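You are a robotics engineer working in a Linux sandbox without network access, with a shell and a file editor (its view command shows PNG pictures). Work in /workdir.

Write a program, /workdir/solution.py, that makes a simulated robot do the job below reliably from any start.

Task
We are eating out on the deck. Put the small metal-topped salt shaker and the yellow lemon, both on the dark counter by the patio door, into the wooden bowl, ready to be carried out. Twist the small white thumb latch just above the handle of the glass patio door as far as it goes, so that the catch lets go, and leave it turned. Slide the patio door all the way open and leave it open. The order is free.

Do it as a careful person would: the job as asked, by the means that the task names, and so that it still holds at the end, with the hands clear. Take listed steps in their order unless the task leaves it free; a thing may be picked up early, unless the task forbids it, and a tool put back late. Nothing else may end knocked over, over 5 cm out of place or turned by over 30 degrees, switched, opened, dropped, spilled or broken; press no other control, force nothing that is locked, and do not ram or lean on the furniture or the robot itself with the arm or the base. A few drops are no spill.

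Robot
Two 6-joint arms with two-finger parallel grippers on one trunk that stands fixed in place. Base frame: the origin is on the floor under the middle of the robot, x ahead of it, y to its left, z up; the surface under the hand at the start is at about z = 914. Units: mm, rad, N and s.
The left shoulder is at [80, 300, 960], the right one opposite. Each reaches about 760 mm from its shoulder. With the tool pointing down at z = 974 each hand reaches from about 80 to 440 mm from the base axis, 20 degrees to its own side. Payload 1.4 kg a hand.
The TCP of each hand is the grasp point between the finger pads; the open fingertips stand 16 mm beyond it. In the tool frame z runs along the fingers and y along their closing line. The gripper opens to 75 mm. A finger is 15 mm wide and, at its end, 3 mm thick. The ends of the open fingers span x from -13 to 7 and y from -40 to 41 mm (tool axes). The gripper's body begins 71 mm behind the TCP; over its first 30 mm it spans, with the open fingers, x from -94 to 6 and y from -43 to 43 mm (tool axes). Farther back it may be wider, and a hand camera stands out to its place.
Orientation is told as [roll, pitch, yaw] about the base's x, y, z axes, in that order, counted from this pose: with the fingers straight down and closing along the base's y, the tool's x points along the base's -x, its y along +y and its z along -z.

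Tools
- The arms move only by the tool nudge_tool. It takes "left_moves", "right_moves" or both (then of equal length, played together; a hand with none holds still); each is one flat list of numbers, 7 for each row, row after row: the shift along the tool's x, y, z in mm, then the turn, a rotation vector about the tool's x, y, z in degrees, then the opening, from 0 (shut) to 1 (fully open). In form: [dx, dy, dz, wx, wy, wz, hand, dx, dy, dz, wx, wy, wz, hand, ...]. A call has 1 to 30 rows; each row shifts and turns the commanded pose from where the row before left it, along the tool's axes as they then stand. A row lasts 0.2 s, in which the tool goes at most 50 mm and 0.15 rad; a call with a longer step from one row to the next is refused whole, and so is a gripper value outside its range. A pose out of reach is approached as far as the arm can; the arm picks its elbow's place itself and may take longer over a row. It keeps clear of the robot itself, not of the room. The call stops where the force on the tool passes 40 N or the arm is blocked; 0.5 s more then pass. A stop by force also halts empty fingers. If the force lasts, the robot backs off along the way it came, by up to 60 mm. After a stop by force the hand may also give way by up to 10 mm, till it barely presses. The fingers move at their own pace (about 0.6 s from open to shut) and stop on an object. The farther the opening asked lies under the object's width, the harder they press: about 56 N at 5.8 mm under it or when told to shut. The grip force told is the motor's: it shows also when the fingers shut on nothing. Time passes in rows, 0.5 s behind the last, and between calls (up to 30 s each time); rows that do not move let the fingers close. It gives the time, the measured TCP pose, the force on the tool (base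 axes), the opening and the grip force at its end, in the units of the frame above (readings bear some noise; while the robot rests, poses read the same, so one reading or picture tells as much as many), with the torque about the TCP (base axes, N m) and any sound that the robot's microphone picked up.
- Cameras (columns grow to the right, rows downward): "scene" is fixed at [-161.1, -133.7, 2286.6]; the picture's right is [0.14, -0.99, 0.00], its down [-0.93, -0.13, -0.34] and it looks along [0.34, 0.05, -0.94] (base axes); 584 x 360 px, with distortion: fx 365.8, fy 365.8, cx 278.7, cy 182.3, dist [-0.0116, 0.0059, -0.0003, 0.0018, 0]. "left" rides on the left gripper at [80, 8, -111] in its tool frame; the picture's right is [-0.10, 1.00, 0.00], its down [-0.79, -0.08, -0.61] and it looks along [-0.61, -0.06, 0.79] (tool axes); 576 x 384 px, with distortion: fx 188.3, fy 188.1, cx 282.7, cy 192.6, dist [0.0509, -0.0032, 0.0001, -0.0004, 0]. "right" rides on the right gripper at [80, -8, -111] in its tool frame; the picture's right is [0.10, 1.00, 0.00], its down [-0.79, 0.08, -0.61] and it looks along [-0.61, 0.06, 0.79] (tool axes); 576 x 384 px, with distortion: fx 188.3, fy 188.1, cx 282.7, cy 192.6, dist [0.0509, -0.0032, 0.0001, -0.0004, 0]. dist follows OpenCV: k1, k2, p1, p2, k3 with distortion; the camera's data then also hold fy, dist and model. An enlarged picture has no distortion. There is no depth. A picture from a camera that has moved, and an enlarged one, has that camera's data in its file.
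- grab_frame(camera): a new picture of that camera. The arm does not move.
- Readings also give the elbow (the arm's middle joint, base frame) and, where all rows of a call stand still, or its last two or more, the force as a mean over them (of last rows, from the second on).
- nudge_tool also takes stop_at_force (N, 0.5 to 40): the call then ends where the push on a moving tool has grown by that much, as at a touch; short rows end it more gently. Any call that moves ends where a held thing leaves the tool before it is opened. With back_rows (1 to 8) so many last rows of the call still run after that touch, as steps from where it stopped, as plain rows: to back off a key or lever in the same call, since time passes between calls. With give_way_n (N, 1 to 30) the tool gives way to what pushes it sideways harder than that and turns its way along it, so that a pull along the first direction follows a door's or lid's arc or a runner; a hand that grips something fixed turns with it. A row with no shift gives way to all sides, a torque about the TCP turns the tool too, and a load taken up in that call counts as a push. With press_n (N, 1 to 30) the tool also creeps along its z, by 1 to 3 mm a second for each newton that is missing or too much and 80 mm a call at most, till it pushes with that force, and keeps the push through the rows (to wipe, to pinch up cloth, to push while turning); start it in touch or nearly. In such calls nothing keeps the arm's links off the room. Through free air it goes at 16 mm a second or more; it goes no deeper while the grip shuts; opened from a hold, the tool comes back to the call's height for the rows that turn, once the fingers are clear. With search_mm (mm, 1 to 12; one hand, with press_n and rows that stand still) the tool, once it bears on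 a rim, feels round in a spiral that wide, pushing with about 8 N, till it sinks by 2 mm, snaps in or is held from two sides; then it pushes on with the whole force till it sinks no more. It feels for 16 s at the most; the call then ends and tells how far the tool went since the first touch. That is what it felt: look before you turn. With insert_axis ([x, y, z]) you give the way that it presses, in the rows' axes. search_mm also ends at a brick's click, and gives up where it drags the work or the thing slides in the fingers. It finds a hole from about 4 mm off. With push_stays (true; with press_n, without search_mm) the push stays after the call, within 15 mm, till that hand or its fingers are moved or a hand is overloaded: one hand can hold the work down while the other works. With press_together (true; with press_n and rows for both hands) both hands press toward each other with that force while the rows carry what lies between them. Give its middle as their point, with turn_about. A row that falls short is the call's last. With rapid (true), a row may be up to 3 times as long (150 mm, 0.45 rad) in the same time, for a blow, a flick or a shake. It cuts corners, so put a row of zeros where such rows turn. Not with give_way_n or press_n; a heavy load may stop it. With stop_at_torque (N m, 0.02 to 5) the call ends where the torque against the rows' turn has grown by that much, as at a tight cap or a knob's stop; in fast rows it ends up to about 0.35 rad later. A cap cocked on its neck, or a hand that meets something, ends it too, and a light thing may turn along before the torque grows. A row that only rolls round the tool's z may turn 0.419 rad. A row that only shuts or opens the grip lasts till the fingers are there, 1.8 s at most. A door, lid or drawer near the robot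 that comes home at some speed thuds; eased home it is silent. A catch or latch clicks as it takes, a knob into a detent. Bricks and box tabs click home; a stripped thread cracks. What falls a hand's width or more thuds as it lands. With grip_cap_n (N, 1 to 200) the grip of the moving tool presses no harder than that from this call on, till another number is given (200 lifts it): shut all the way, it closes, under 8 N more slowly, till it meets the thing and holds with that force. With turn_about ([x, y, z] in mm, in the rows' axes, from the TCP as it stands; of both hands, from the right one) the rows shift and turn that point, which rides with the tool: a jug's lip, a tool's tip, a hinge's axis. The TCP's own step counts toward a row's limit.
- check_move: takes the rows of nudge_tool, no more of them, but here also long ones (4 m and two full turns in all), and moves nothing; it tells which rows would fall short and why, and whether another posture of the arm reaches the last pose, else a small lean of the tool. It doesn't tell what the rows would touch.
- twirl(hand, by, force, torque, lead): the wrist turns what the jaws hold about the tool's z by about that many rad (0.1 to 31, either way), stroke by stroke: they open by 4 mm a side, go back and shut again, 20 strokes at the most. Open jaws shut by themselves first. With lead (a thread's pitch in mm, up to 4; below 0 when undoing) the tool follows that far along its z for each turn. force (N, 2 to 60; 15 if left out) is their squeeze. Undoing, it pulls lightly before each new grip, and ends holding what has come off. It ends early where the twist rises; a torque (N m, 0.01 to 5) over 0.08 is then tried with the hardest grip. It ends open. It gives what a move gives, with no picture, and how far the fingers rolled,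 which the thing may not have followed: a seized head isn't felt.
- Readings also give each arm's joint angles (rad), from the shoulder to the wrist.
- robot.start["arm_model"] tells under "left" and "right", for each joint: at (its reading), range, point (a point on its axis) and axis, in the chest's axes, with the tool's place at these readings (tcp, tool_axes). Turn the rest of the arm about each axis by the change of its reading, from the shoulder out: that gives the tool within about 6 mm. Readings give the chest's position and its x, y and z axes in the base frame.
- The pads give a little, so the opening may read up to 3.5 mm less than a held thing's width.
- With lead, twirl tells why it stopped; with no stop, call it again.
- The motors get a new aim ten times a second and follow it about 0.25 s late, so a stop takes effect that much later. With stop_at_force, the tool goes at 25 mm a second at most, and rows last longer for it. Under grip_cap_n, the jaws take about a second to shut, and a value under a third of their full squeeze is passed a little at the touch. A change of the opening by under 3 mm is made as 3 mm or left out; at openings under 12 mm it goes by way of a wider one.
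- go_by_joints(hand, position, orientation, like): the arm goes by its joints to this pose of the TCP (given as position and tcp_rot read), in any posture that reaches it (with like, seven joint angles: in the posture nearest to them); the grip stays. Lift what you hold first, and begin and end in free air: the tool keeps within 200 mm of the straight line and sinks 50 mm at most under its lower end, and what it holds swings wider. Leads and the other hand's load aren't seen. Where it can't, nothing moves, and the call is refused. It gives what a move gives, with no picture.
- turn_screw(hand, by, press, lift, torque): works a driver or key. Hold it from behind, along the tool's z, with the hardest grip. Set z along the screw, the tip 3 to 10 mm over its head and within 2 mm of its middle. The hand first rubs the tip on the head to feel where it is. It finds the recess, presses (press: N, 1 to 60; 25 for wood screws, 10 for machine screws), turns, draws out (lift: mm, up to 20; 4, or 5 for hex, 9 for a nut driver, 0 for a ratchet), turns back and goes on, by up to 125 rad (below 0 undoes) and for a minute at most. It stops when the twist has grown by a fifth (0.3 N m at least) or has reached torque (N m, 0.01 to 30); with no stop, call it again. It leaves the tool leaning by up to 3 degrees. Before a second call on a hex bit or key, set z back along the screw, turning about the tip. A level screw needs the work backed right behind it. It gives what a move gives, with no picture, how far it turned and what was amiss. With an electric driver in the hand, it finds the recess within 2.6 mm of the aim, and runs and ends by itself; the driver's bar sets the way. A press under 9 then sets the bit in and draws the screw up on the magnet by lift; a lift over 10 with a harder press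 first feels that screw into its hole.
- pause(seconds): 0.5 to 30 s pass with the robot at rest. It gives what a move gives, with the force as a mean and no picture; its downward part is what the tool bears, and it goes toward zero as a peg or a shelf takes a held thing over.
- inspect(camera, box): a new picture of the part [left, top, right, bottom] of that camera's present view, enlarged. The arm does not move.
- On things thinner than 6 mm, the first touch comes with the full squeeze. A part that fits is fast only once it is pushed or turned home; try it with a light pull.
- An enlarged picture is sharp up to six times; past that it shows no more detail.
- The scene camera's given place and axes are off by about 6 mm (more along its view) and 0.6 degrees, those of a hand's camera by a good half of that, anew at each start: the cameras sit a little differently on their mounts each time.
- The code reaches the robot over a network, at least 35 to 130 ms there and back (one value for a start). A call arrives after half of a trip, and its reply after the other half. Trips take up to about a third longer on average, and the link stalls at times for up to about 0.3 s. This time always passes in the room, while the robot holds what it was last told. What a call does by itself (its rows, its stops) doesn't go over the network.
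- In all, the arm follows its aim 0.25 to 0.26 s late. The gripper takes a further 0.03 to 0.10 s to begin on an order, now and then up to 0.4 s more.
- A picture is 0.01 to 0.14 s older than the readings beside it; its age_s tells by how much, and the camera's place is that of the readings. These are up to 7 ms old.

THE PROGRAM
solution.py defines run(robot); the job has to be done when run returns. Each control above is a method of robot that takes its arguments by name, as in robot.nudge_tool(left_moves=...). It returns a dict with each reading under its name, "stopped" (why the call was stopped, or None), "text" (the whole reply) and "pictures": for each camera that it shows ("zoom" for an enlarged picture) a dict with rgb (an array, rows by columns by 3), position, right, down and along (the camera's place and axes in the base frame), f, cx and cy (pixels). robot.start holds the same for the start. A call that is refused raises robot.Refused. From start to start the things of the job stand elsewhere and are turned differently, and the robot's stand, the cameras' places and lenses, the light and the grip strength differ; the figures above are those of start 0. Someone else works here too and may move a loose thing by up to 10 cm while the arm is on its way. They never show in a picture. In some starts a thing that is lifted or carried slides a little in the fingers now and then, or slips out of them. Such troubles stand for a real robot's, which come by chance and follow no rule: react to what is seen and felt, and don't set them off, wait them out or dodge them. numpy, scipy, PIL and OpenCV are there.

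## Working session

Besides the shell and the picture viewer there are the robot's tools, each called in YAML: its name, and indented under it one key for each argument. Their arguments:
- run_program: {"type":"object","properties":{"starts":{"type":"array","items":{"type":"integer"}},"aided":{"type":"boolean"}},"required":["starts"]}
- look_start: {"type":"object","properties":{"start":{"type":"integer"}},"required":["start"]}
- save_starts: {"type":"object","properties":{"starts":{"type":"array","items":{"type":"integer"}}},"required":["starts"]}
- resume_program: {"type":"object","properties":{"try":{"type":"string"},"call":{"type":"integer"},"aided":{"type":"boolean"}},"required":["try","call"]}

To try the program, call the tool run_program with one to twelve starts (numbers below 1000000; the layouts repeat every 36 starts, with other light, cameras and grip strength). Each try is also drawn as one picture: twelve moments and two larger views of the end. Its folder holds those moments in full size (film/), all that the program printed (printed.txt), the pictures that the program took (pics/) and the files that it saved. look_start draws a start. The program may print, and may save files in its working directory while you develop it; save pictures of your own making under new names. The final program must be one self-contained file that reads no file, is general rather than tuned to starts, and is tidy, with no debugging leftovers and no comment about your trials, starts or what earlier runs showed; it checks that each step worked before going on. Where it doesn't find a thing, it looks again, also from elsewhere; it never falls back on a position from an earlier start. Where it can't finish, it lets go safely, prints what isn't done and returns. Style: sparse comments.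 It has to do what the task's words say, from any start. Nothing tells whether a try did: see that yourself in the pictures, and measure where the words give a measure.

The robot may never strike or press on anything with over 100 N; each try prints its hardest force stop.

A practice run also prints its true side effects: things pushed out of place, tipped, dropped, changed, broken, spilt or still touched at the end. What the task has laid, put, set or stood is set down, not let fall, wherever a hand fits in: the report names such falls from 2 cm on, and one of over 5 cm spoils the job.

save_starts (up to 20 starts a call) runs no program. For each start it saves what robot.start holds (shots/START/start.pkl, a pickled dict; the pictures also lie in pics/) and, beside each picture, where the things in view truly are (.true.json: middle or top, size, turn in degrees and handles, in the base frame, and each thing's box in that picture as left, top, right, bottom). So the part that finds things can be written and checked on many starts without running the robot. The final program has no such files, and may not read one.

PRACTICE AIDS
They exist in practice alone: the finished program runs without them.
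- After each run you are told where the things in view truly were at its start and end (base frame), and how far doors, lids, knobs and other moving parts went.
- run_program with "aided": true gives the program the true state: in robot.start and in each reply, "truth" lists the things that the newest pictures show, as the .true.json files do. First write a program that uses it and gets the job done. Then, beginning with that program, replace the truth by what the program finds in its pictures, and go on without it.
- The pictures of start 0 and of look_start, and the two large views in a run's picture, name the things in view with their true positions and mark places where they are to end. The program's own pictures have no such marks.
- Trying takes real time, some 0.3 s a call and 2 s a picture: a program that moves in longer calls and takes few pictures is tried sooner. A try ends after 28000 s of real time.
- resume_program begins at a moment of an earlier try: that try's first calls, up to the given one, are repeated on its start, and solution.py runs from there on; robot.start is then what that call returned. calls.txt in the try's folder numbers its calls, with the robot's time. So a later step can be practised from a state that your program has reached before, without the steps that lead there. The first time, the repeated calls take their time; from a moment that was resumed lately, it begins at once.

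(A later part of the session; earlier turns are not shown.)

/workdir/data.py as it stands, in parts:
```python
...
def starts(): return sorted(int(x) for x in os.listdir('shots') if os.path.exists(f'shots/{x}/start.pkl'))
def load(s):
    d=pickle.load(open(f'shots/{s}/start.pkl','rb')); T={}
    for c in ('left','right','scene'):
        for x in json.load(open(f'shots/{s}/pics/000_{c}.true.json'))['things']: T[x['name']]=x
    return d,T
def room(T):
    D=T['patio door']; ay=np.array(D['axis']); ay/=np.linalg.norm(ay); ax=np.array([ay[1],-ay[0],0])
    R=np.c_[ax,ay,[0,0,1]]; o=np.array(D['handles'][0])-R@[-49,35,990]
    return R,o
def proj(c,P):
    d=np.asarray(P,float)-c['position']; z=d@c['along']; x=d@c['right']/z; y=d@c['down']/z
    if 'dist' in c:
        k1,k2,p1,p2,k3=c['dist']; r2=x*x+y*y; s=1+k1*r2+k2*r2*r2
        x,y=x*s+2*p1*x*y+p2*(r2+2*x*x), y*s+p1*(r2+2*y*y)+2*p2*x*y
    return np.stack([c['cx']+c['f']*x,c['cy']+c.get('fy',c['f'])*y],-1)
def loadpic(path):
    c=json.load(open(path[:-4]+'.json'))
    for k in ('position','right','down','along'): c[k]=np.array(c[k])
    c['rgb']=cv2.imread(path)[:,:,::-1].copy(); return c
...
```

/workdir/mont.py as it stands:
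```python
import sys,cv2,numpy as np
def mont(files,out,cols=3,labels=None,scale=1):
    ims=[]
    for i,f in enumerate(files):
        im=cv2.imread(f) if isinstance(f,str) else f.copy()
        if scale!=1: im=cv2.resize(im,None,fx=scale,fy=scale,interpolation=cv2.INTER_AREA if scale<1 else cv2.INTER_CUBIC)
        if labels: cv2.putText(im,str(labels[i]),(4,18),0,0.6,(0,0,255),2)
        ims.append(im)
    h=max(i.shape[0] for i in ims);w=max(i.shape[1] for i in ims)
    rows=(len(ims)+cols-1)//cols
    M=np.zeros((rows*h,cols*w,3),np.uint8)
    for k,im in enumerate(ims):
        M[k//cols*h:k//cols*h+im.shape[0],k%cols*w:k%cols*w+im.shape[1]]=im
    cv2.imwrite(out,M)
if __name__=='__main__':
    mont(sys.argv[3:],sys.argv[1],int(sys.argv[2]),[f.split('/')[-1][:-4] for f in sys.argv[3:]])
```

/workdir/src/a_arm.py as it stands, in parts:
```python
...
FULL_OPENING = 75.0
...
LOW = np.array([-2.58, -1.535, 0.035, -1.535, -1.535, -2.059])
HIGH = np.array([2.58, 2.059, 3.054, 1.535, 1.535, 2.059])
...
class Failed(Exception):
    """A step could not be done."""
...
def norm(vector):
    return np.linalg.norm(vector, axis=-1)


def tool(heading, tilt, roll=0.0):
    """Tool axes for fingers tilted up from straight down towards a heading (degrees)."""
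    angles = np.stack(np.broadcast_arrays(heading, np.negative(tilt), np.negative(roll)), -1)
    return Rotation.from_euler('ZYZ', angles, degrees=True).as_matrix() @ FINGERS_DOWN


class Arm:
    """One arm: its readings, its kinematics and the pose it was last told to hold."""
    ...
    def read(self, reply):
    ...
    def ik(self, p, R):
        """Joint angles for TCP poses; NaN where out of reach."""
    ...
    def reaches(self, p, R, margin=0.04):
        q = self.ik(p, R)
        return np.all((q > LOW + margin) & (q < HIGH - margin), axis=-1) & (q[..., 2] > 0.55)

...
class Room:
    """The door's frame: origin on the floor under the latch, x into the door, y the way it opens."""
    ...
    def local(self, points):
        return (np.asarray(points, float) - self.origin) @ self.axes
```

View /workdir/v/m.png

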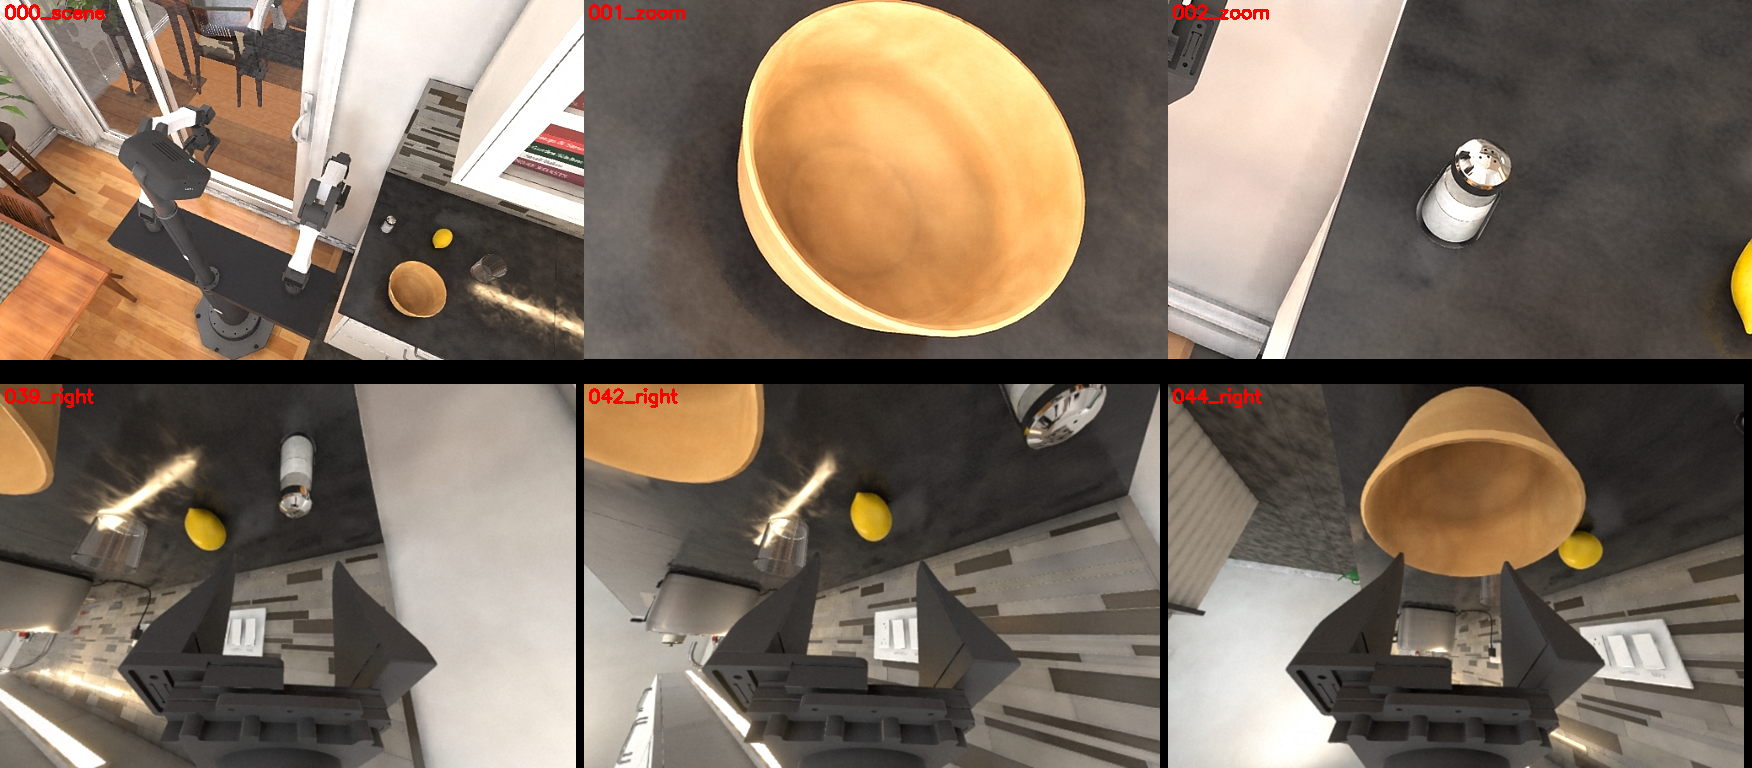

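```bash
cd /workdir; cat > t1.py <<'EOF'
from data import *
from scipy.optimize import least_squares
ims=[]
for f,circ in [('runs/007_start4/pics/001_zoom.png',[(87,1025),(30,925),(58,940),(50,914)]),('runs/007_start4/pics/044_right.png',[(87,1025),(60,914),(70,950)])]:
    c=loadpic(f); im=c['rgb'].copy()
    hsv=cv2.cvtColor(im,cv2.COLOR_RGB2HSV); m=((hsv[...,1]>70)&(hsv[...,2]>70)&(hsv[...,0]<22)).astype(np.uint8)
    a=np.linspace(0,2*np.pi,200)
    cen=np.array([166,-670.])
    if 'zoom' in f: cen+= [0,0]
    g=cv2.cvtColor(im,cv2.COLOR_RGB2GRAY); g=cv2.createCLAHE(6,(4,4)).apply(g); im=np.dstack([g]*3)
    im=cv2.resize(im,None,fx=1.5,fy=1.5,interpolation=cv2.INTER_CUBIC)
    for r,z in circ:
        uv=proj(c,np.c_[cen[0]+r*np.cos(a),cen[1]+r*np.sin(a),np.full(200,z)])*1.5
        for u,v in uv[::3]: cv2.circle(im,(int(u),int(v)),1,(0,0,255),-1)
    ims.append(im[:540])
cv2.imwrite('v/m.png',np.hstack(ims))
EOF
python3 t1.py
```

```text
Traceback (most recent call last):
  File "/workdir/t1.py", line 16, in <module>
    cv2.imwrite('v/m.png',np.hstack(ims))
                          ~~~~~~~~~^^^^^
ValueError: all the input array dimensions except for the concatenation axis must match exactly, but along dimension 0, the array at index 0 has size 538 and the array at index 1 has size 540
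```

View /workdir/v/m.png

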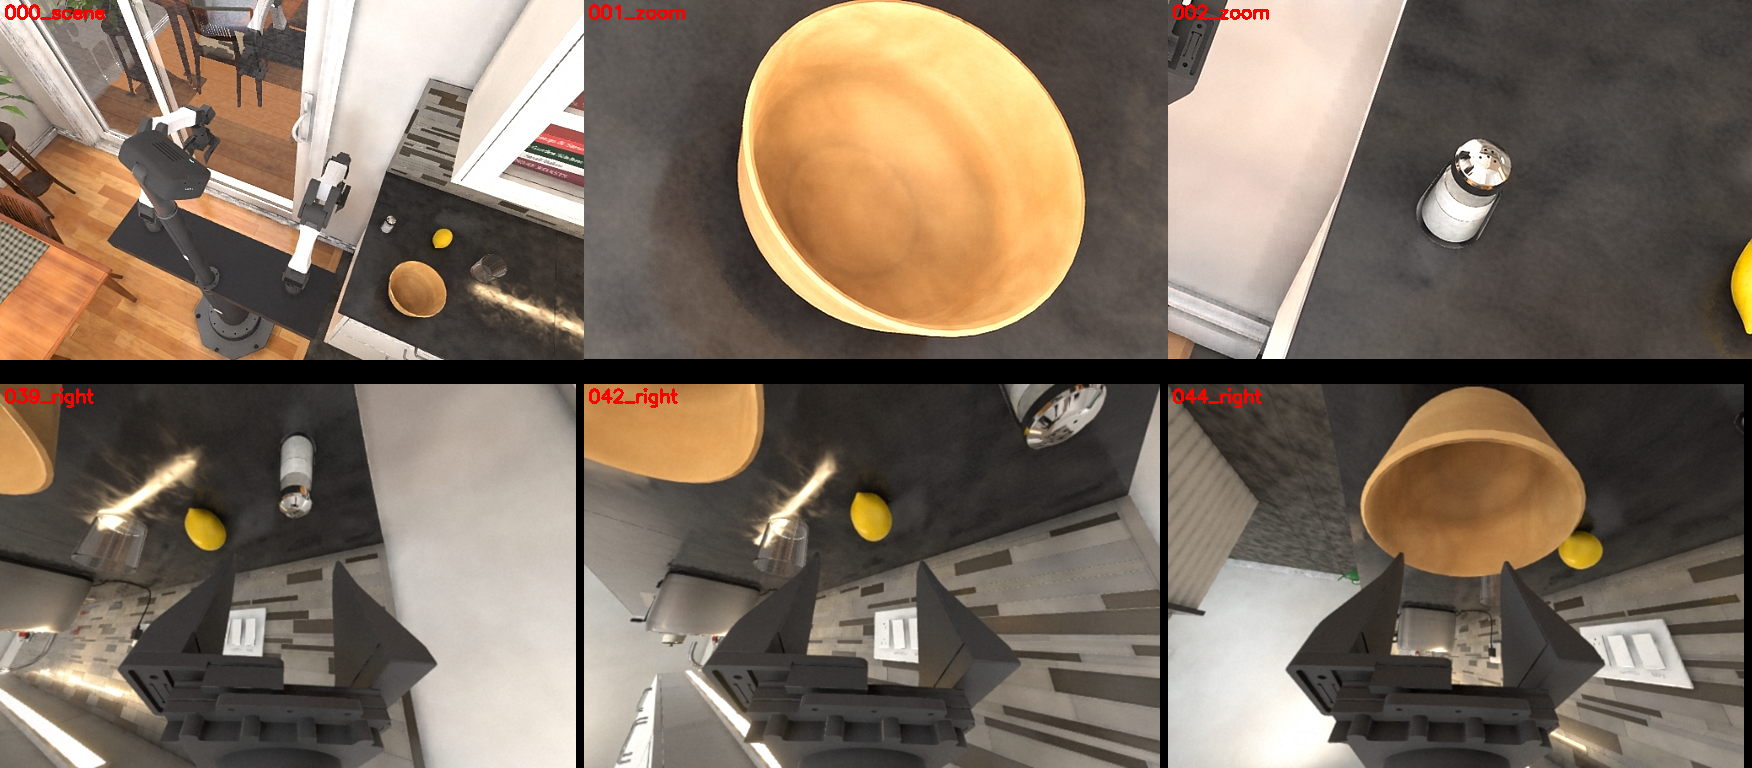

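```bash
cd /workdir; sed -i 's/im\[:540\]/im[:530]/' t1.py; python3 t1.py
```

```text
(no output)
```

View /workdir/v/m.png

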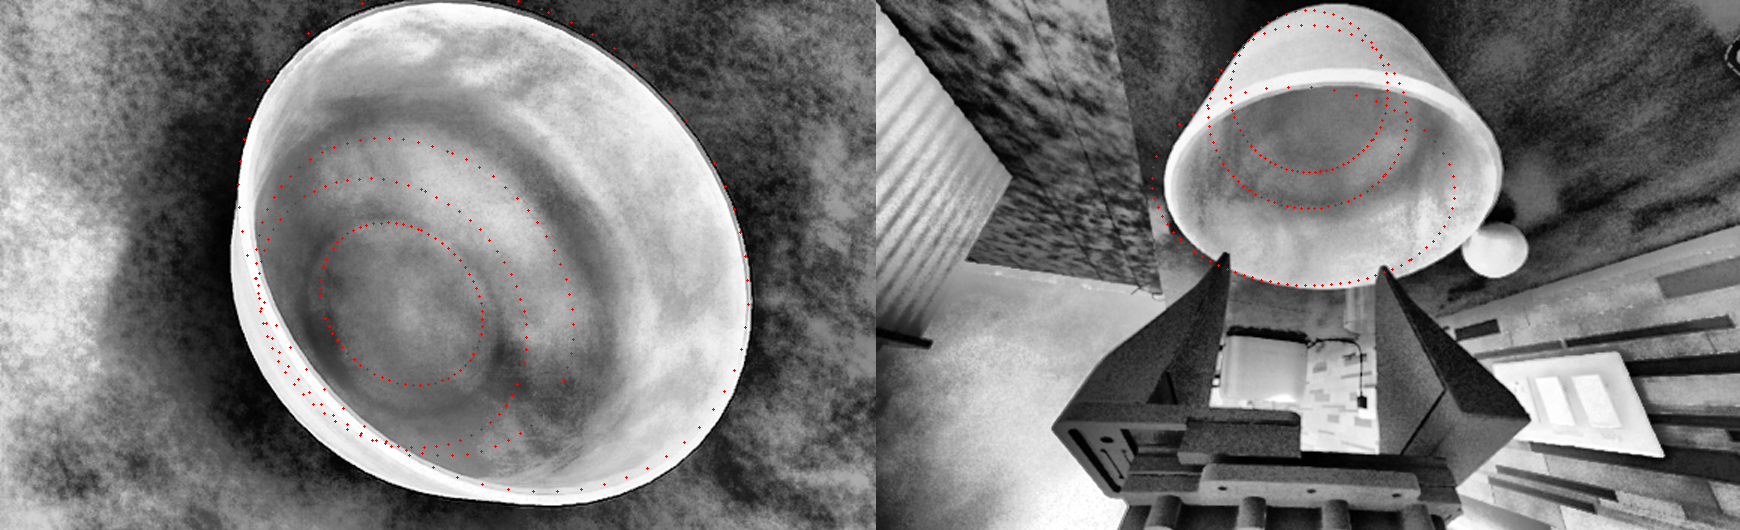

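```bash
cd /workdir
cat > t1.py <<'EOF'
from data import *
b=np.array([60,-300])
for s in starts():
    d,T=load(s); R,o=room(T); out=f'{s:3d} '
    for n in ('lemon','salt shaker','wooden bowl'):
        if n not in T: out+=' '*30; continue
        c=np.array(T[n]['centre']); v=c[:2]-b; h=np.degrees(np.arctan2(v[1],v[0])); l=(c-o)@R
        out+=f'| {n[:5]} r{np.linalg.norm(v):4.0f} h{h:5.0f} room({l[0]:5.0f},{l[1]:5.0f})'
        if n=='lemon': out+=f" rel{(T[n]['yaw']-h+90)%180-90:5.0f}"
    L,S,B=[np.array(T[n]['centre'][:2]) for n in ('lemon','salt shaker','wooden bowl')]
    out+=f' LS{np.linalg.norm(L-S):4.0f} LB{np.linalg.norm(L-B):4.0f} SB{np.linalg.norm(S-B):4.0f} '+' '.join(f"{k[:6]}{((np.array(v['centre'])-o)@R)[:2].round()}" for k,v in T.items() if k not in ('lemon','salt shaker','wooden bowl','patio door','patio door latch'))
    print(out)
EOF
python3 t1.py
```

```text
  0 | lemon r 570 h  -53 room( -214, -659) rel   25| salt  r 408 h  -43 room( -261, -483)| woode r 397 h  -80 room( -489, -597) LS 182 LB 282 SB 255 tumble[-320. -724.] top co[-417. -733.]
  1 | lemon r 527 h  -51 room( -276, -614) rel  -13| salt  r 401 h  -43 room( -317, -480)| woode r 411 h  -72 room( -481, -596) LS 140 LB 206 SB 201 tumble[-360. -756.] top co[-417. -733.]
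  2 | lemon r 636 h  -49 room( -244, -637) rel  -46| salt  r 482 h  -40 room( -289, -463)| woode r 378 h  -70 room( -533, -512) LS 180 LB 315 SB 249 
  3 | lemon r 638 h  -48 room( -235, -632) rel  -66| salt  r 492 h  -35 room( -258, -440)| woode r 421 h  -70 room( -515, -551) LS 193 LB 291 SB 280 tumble[-375. -756.] top co[-417. -733.]
  4 | lemon r 559 h  -51 room( -257, -640) rel   33| salt  r 402 h  -37 room( -287, -446)| woode r 385 h  -74 room( -504, -576) LS 196 LB 255 SB 253 
  5 | lemon r 591 h  -48 room( -214, -645) rel  -44| salt  r 488 h  -37 room( -222, -502)| woode r 436 h  -63 room( -415, -596) LS 143 LB 207 SB 215 top co[-417. -733.] tumble[-320. -794.]
  8 | lemon r 536 h  -52 room( -281, -629) rel  -41| salt  r 385 h  -34 room( -292, -423)| woode r 401 h  -73 room( -491, -589) LS 206 LB 214 SB 259 top co[-417. -733.] tumble[-320. -807.]
  9 | lemon r 559 h  -47 room( -232, -568) rel   61| salt  r 481 h  -44 room( -265, -491)| woode r 387 h  -71 room( -485, -522) LS  84 LB 257 SB 222 
 10 | lemon r 526 h  -56 room( -319, -644) rel  -13| salt  r 459 h  -37 room( -243, -481)| woode r 372 h  -74 room( -510, -564) LS 180 LB 207 SB 280 
 11 | lemon r 599 h  -48 room( -212, -654) rel  -43| salt  r 394 h  -33 room( -278, -419)| woode r 468 h  -63 room( -394, -621) LS 244 LB 185 SB 233 top co[-417. -733.] tumble[-320. -810.]
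 12 | lemon r 571 h  -45 room( -204, -607) rel   80| salt  r 425 h  -27 room( -231, -398)| woode r 399 h  -65 room( -439, -567) LS 211 LB 238 SB 268 
 13 | lemon r 554 h  -49 room( -297, -574) rel   31| salt  r 475 h  -32 room( -259, -410)| woode r 387 h  -68 room( -514, -514) LS 168 LB 225 SB 275 
 14 | lemon r 561 h  -48 room( -282, -570) rel   80| salt  r 470 h  -35 room( -277, -428)| woode r 432 h  -66 room( -484, -550) LS 142 LB 203 SB 240 tumble[-320. -723.] top co[-417. -733.]
 17 | lemon r 670 h    8 room( -301, -559) rel   58| salt  r 577 h   20 room( -315, -401)| woode r 455 h   -2 room( -528, -493) LS 159 LB 237 SB 232 
 18 | lemon r 594 h  -47 room( -204, -639) rel   89| salt  r 490 h  -44 room( -256, -545)| woode r 415 h  -68 room( -452, -590) LS 107 LB 253 SB 201 top co[-417. -733.] tumble[-320. -810.]
 19 | lemon r 616 h  -46 room( -234, -601) rel  -51| salt  r 525 h  -41 room( -266, -503)| woode r 426 h  -65 room( -481, -543) LS 103 LB 254 SB 219 top co[-417. -733.]
 21 | lemon r 609 h  -54 room( -253, -650) rel   19| salt  r 483 h  -52 room( -310, -535)| woode r 424 h  -69 room( -458, -552) LS 128 LB 227 SB 149 top co[-417. -733.]
 22 | lemon r 625 h  -50 room( -260, -636) rel  -74| salt  r 517 h  -32 room( -221, -429)| woode r 370 h  -58 room( -462, -468) LS 211 LB 263 SB 244 top co[-417. -733.] tumble[-320. -805.]
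 24 | lemon r 583 h  -48 room( -216, -636) rel   30| salt  r 475 h  -36 room( -227, -487)| woode r 408 h  -64 room( -431, -573) LS 149 LB 224 SB 221 top co[-417. -733.] tumble[-362. -756.]
 25 | lemon r 583 h  -51 room( -296, -612) rel   76| salt  r 491 h  -41 room( -287, -476)| woode r 381 h  -66 room( -506, -504) LS 136 LB 236 SB 221 
 26 | lemon r 436 h  -63 room( -312, -594) rel  -70| salt  r 361 h  -42 room( -241, -447)| woode r 355 h  -92 room( -525, -561) LS 163 LB 216 SB 306 tumble[-373. -756.] top co[-417. -733.]
 27 | lemon r 530 h  -54 room( -295, -632) rel  -27| salt  r 465 h  -46 room( -289, -543)| woode r 390 h  -75 room( -512, -584) LS  89 LB 222 SB 227 
 28 | lemon r 560 h  -59 room( -270, -635) rel   27| salt  r 476 h  -50 room( -254, -521)| woode r 406 h  -84 room( -519, -560) LS 115 LB 260 SB 268 top co[-417. -733.] tumble[-320. -788.]
 29 | lemon r 546 h  -42 room( -207, -624) rel  -51| salt  r 431 h  -22 room( -209, -414)| woode r 388 h  -53 room( -376, -565) LS 210 LB 179 SB 225 top co[-417. -733.] tumble[-286. -756.]
 30 | lemon r 606 h  -55 room( -217, -655) rel   -4| salt  r 476 h  -45 room( -225, -494)| woode r 403 h  -82 room( -501, -555) LS 161 LB 301 SB 283 top co[-417. -733.] tumble[-320. -810.]
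 31 | lemon r 549 h  -55 room( -296, -606) rel   88| salt  r 510 h  -45 room( -248, -515)| woode r 409 h  -81 room( -546, -560) LS 103 LB 254 SB 301 tumble[-385. -756.] top co[-417. -733.]
 33 | lemon r 610 h  -46 room( -237, -595) rel  -52| salt  r 440 h  -34 room( -293, -399)| woode r 420 h  -74 room( -547, -560) LS 204 LB 312 SB 301 top co[-417. -733.] tumble[-367. -756.]
 35 | lemon r 562 h  -52 room( -212, -647) rel    3| salt  r 456 h  -47 room( -251, -542)| woode r 376 h  -73 room( -452, -566) LS 112 LB 253 SB 202 
 36 | lemon r 570 h  -53 room( -214, -659) rel   25| salt  r 408 h  -43 room( -261, -483)| woode r 397 h  -80 room( -489, -597) LS 182 LB 282 SB 255 tumble[-320. -724.] top co[-417. -733.]
 37 | lemon r 527 h  -51 room( -276, -614) rel  -13| salt  r 401 h  -43 room( -317, -480)| woode r 411 h  -72 room( -481, -596) LS 140 LB 206 SB 201 tumble[-360. -756.]
 38 | lemon r 636 h  -49 room( -244, -637) rel  -46| salt  r 482 h  -40 room( -289, -463)| woode r 378 h  -70 room( -533, -512) LS 180 LB 315 SB 249 
 52 | lemon r 583 h  -47 room( -214, -634) rel   55| salt  r 529 h  -40 room( -207, -548)| woode r 408 h  -65 room( -436, -575) LS  86 LB 230 SB 231 top co[-417. -733.]
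 53 | lemon r 670 h    8 room( -301, -559) rel   58| salt  r 577 h   20 room( -315, -401)| woode r 455 h   -2 room( -528, -493) LS 159 LB 237 SB 232 
 89 | lemon r 670 h    8 room( -301, -559) rel   58| salt  r 577 h   20 room( -315, -401)| woode r 455 h   -2 room( -528, -493) LS 159 LB 237 SB 232 
125 | lemon r 670 h    8 room( -301, -559) rel   58| salt  r 577 h   20 room( -315, -401)| woode r 455 h   -2 room( -528, -493) LS 159 LB 237 SB 232 
```

```bash
cd /workdir; cat > src/b_plan.py <<'EOF'


COUNTER = 914.0
LEMON_SIZE = np.array([42.0, 29.0, 28.5])
SHAKER_RADIUS, SHAKER_HEIGHT, SHAKER_HOLD = 21.0, 88.0, 66.0
BOWL_FLOOR, BOWL_RIM = 11.0, 111.0
BOWL_WALL = np.array([[0, 7], [36, 7], [53, 16], [66, 35], [85, 108.0]])


def hand_balls(arm, opening):
    """The hand as balls in the tool's frame: x, y, z and radius."""
    balls = []
    for z, heel in [(15, -6), (0, -19), (-15, -29), (-30, -44), (-43, -59), (-55, -92), (-67, -92)]:
        inner, outer = opening / 2 + 1, opening / 2 + 2 + (16 - z) * 0.27
        for side in (-1, 1):
            balls += [[5, side * outer, z, 1], [heel / 2, side * outer, z, 1], [heel, side * inner, z, 1]]
    balls += [[x, y, z, 10] for x in (-84, -44, -4) for y in (-33, 0, 33) for z in (-81, -95)]
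    balls += [[-44, 0, -120, 34], [-44, 0, -166, 46], [5, 0, -120, 14], [30, 0, -120, 12], [55, 0, -120, 12]]
    return np.array(balls + [[80, -8 * arm.sign, -118, 21]], float)


class Thing:
    """A thing on the counter: its middle and, where it has one, its long axis."""

    def __init__(self, kind, middle, axis=Z):
        self.kind, self.middle, self.axis = kind, np.array(middle, float), np.array(axis, float)

    def balls(self):
        spots = {'lemon': [(-26, 16), (-11, 26), (0, 29), (11, 26), (26, 16)], 'shaker': [(-26, 21), (0, 21), (26, 19)]}
        return np.array([[*(self.middle + at * self.axis), radius] for at, radius in spots[self.kind]])

    def distance(self, points):
        offset = points - self.middle
        if self.kind == 'bowl':
            spot = np.stack([norm(offset[..., :2]), offset[..., 2] + BOWL_RIM / 2], -1)[..., None, :] - BOWL_WALL[:-1]
            edges = np.diff(BOWL_WALL, axis=0)
            share = np.clip((spot * edges).sum(-1) / (edges**2).sum(-1), 0, 1)
            return norm(spot - share[..., None] * edges).min(-1) - 4
        balls = self.balls()
        return (norm(points[..., None, :] - balls[:, :3]) - balls[:, 3]).min(-1)


def placed(balls, p, R):
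    return p[..., None, :] + np.einsum('...ij,nj->...ni', R, balls[:, :3])


def gap(things, balls, p, R):
    """Least distance from the hand's balls at each pose to the things."""
    points = placed(balls, p, R)
    return np.min([np.full(p.shape[:-1], 99.0)] + [(t.distance(points) - balls[:, 3]).min(-1) for t in things], axis=0)


def room_gap(room, balls, p, R):
    """Least distance to the counter and its back wall, and to the far end of the counter, where tall things stand."""
    x, y, z = np.moveaxis(room.local(placed(balls, p, R)), -1, 0)
    fixed = np.minimum(z - COUNTER, -45 - x) - balls[:, 3]
    crowded = np.max([y + 685, x + 245, z - COUNTER - 100], axis=0) - balls[:, 3]
    return fixed.min(-1), crowded.min(-1)


def short(have, want):
    return np.maximum(1 - have / want, 0)**2


def strain(arm, p, R):
    """A cost for postures near the joints' ends or at full stretch; infinite out of reach."""
    q = arm.ik(p, R)
    cost = short(np.minimum(q - LOW, HIGH - q), 0.2).sum(-1) + 2 * short(q[..., 2] - 0.5, 0.4) + 0.1 * (q[..., 4:]**2).sum(-1)
    return np.where(arm.reaches(p, R), cost, np.inf)


def heading_of(arm, point):
    return np.degrees(np.arctan2(point[1] - arm.base[1], point[0] - arm.base[0]))


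def tools(heading, tilts, rolls):
    grid = np.meshgrid(heading + np.arange(-96, 97, 8.0), tilts, rolls)
    return tool(*[angles.ravel() for angles in grid])


def best(cost, keep, *arrays):
    order = np.argsort(cost)[:keep]
    order = order[np.isfinite(cost[order])]
    if not len(order):
        raise Failed('no way to reach it')
    return [array[order] for array in (cost, *arrays)]


def hold_point(thing):
    return thing.middle + (SHAKER_HOLD - SHAKER_HEIGHT / 2) * thing.axis * (thing.kind == 'shaker')


def plan_grasp(arm, room, thing, others):
    """The best pose to grip a thing across its long axis, and its cost."""
    R = tools(heading_of(arm, thing.middle), np.arange(8, 73, 4.0), np.arange(-180, 180, 6.0))
    skew, slope = np.degrees(np.arcsin(np.clip(abs(R[:, :, 1] @ np.array([thing.axis, Z]).T), 0, 1))).T
    lean = np.degrees(np.arctan2(R[:, 2, 0], -R[:, 2, 2]))
    cost = (skew / (14 if thing.kind == 'lemon' else 4))**2 + (slope / 25)**2 + ((lean + 30) / 25)**2
    R, cost = np.tile(R, (2, 1, 1)), np.r_[cost, cost + 0.5] + np.tile(np.where(skew < 36, 0, np.inf), 2)
    p = hold_point(thing) - np.repeat([0, 8], len(skew))[:, None] * R[:, :, 2]
    cost, p, R = best(cost + strain(arm, p, R) + strain(arm, p - 70 * R[:, :, 2], R), 1500, p, R)
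    balls = hand_balls(arm, FULL_OPENING)
    way = p - np.array([0, 35, 70])[:, None, None] * R[:, :, 2]
    fixed, crowded = room_gap(room, balls, p, R)
    cost += 12 * short(fixed, 9) + 20 * short(gap(others, balls, way, R).min(0), 24) + np.minimum(4 * short(crowded, 10), 6)
    cost, p, R = best(cost, 1, p, R)
    return p[0], R[0], cost[0]
EOF
cat > t2.py <<'EOF'
import time
exec(open('src/a_arm.py').read()+open('src/b_plan.py').read())
import data
class Rb: pass
def setup(s):
    d,T=data.load(s); rb=Rb(); rb.start=d; arm=Arm(rb,'right'); Rm,o=data.room(T); room=Room(o[0],o[1],np.degrees(np.arctan2(Rm[1,0],Rm[0,0])))
    a=np.radians(T['lemon']['yaw'])
    return arm,room,dict(lemon=Thing('lemon',T['lemon']['centre'],[np.cos(a),np.sin(a),0]),shaker=Thing('shaker',T['salt shaker']['centre']),bowl=Thing('bowl',T['wooden bowl']['centre']))
def desc(arm,room,t,others,p,R,cost):
    b=hand_balls(arm,75); z=R[:,2]
    return f"c{cost:5.1f} skew{np.degrees(np.arcsin(abs(R[:,1]@t.axis))):3.0f} slope{np.degrees(np.arcsin(R[2,1])):4.0f} tilt{np.degrees(np.arccos(-z[2])):3.0f} lean{np.degrees(np.arctan2(R[2,0],-R[2,2])):4.0f} back{norm(p-hold_point(t)):2.0f} floor{room_gap(room,b,p,R)[0]:3.0f} crowd{room_gap(room,b,p,R)[1]:4.0f} gap{gap(others,b,p,R):3.0f} q{arm.ik(p,R)[2:].round(1)}"
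if __name__=='__main__':
  for s in data.starts()[:30]:
    if s in (36,37,38): continue
    arm,room,th=setup(s); t0=time.time(); out=f'{s:3d}'
    for n in ('lemon','shaker'):
        o=[v for k,v in th.items() if k!=n]
        out+=' | '+desc(arm,room,th[n],o,*plan_grasp(arm,room,th[n],o))[:200 if n=='lemon' else 45]
    print(out, '%.1fs'%(time.time()-t0))
EOF
python3 t2.py
```

```text
  0 | c  5.5 skew  6 slope -15 tilt 40 lean -37 back 8 floor  8 crowd  -0 gap 58 q[ 1.1  0.6 -0.  -0.4] | c  0.0 skew  0 slope   0 tilt 32 lean -32 bac 0.5s
  1 | c  0.8 skew  5 slope   8 tilt 28 lean -27 back 8 floor 13 crowd  18 gap 23 q[0.9 1.  0.1 0.2] | c  0.0 skew  0 slope  -0 tilt 28 lean -28 bac 0.4s
  2 | c  3.4 skew  4 slope  15 tilt 56 lean -55 back 8 floor  9 crowd  35 gap 24 q[ 0.8  0.6 -0.7  0.9] | c  0.0 skew  0 slope   0 tilt 32 lean -32 bac 0.4s
  3 | c  7.2 skew  5 slope  21 tilt 60 lean -58 back 8 floor  4 crowd  39 gap 37 q[ 0.8  0.6 -0.8  1.1] | c  0.0 skew  0 slope   0 tilt 32 lean -32 bac 0.4s
  4 | c  2.3 skew 12 slope -12 tilt 32 lean -30 back 8 floor 10 crowd   7 gap 28 q[ 0.9  0.9 -0.  -0.4] | c  0.0 skew  0 slope  -0 tilt 32 lean -32 bac 0.5s
  5 | c  4.8 skew 28 slope   0 tilt 40 lean -40 back 8 floor 18 crowd  11 gap 25 q[ 0.8  0.8 -0.2  0.2] | c  0.0 skew  0 slope  -0 tilt 28 lean -28 bac 0.4s
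  8 | c  0.2 skew  4 slope   3 tilt 32 lean -32 back 0 floor  9 crowd  20 gap 38 q[ 0.9  1.  -0.3  0.6] | c  0.0 skew  0 slope   0 tilt 32 lean -32 bac 0.4s
  9 | c  9.8 skew 11 slope -16 tilt 60 lean -59 back 8 floor  6 crowd  23 gap 13 q[ 0.9  1.   1.  -1.4] | c  0.0 skew  0 slope   0 tilt 32 lean -32 bac 0.4s
 10 | c  0.2 skew  1 slope  -4 tilt 40 lean -40 back 0 floor 10 crowd  11 gap 40 q[ 1.4  0.5 -0.2  0.2] | c  0.0 skew  0 slope   0 tilt 32 lean -32 bac 0.4s
 11 | c  0.9 skew  1 slope   4 tilt 48 lean -48 back 0 floor 10 crowd  16 gap 26 q[ 0.8  0.8 -0.6  0.7] | c  0.0 skew  0 slope   0 tilt 28 lean -28 bac 0.5s
 12 | c  5.7 skew  2 slope -21 tilt 32 lean -25 back 8 floor  5 crowd   7 gap 38 q[ 0.7  1.1  0.4 -1.4] | c  0.0 skew  0 slope   0 tilt 32 lean -32 bac 0.4s
 13 | c  4.7 skew 20 slope -15 tilt 32 lean -28 back 8 floor  8 crowd  70 gap 18 q[ 0.8  1.  -0.2 -0.2] | c  0.0 skew  0 slope   0 tilt 32 lean -32 bac 0.4s
 14 | c  6.7 skew 20 slope  20 tilt 44 lean -40 back 8 floor  5 crowd  85 gap 22 q[ 0.9  1.  -0.7  1.5] | c  0.0 skew  0 slope   0 tilt 28 lean -28 bac 0.4s
 17 | c 40.9 skew 17 slope -43 tilt 44 lean -11 back 8 floor -6 crowd  80 gap 19 q[ 0.6  0.7  0.1 -1.4] | c  0.2 skew  0 slope   0 tilt 40 lean -40 bac 0.4s
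 18 | c 15.1 skew 24 slope  27 tilt 32 lean -17 back 8 floor  1 crowd   7 gap 23 q[ 0.7  0.9 -0.   1.1] | c  0.0 skew  0 slope   0 tilt 32 lean -32 bac 0.5s
 19 | c 10.6 skew  1 slope  16 tilt 44 lean -41 back 8 floor  8 crowd  55 gap  8 q[ 0.7  0.8 -0.4  0.9] | c  0.0 skew  0 slope   0 tilt 32 lean -32 bac 0.5s
 21 | c 32.4 skew 13 slope -11 tilt 40 lean -39 back 8 floor 11 crowd   2 gap -2 q[ 0.6  0.8 -0.1 -0.2] | c  0.8 skew  0 slope  -0 tilt 32 lean -32 bac 0.5s
 22 | c  6.9 skew 31 slope  16 tilt 44 lean -41 back 8 floor  8 crowd  23 gap 43 q[ 0.7  0.8 -0.3  0.8] | c  0.0 skew  0 slope   0 tilt 32 lean -32 bac 0.4s
 24 | c  7.9 skew 22 slope -22 tilt 40 lean -34 back 8 floor  4 crowd  15 gap 25 q[ 0.8  0.8 -0.3 -0.2] | c  0.0 skew  0 slope   0 tilt 28 lean -28 bac 0.5s
 25 | c  4.3 skew 12 slope -19 tilt 40 lean -36 back 8 floor  6 crowd  22 gap 42 q[ 0.8  0.9  0.5 -1.2] | c  0.0 skew  0 slope  -0 tilt 32 lean -32 bac 0.5s
 26 | c  0.7 skew  3 slope   4 tilt 20 lean -20 back 0 floor  8 crowd  17 gap 26 q[ 1.3  1.1 -0.3  1.2] | c  0.0 skew  0 slope  -0 tilt 32 lean -32 bac 0.5s
 27 | c  0.3 skew  6 slope   3 tilt 28 lean -28 back 0 floor  9 crowd  10 gap 23 q[ 0.9  1.  -0.1  0.4] | c  0.0 skew  0 slope   0 tilt 28 lean -28 bac 0.5s
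 28 | c  1.9 skew  6 slope  -3 tilt 32 lean -32 back 8 floor 16 crowd   8 gap 20 q[ 0.8  1.   0.2 -0.4] | c  0.0 skew  0 slope  -0 tilt 32 lean -32 bac 0.5s
 29 | c  2.4 skew  2 slope   4 tilt 36 lean -36 back 0 floor  9 crowd  23 gap 25 q[ 0.8  1.1 -0.5  0.9] | c  0.0 skew  0 slope   0 tilt 32 lean -32 bac 0.5s
 30 | c  2.0 skew  9 slope   4 tilt 44 lean -44 back 8 floor 16 crowd   6 gap 25 q[ 0.9  0.6 -0.1  0.2] | c  0.0 skew  0 slope   0 tilt 32 lean -32 bac 0.5s
 31 | c  3.5 skew  8 slope -18 tilt 32 lean -27 back 8 floor  7 crowd  19 gap 28 q[ 0.8  1.1  0.4 -1.4] | c  0.0 skew  0 slope  -0 tilt 32 lean -32 bac 0.5s
 33 | c  1.7 skew  0 slope  13 tilt 48 lean -47 back 8 floor 10 crowd  70 gap 38 q[ 0.8  0.8 -0.6  0.9] | c  0.0 skew  0 slope  -0 tilt 28 lean -28 bac 0.5s
 35 | c  1.9 skew  2 slope  -4 tilt 36 lean -36 back 8 floor 16 crowd   5 gap 20 q[ 1.   0.8 -0.  -0.1] | c  0.0 skew  0 slope   0 tilt 28 lean -28 bac 0.5s
```

```bash
cd /workdir
python3 mont.py v/m.png 3 $(for s in 0 2 3 9 10 12 17 21 22 26 29 31; do echo shots/$s/pics/000_scene.png; done)
```

```text
(no output)
```

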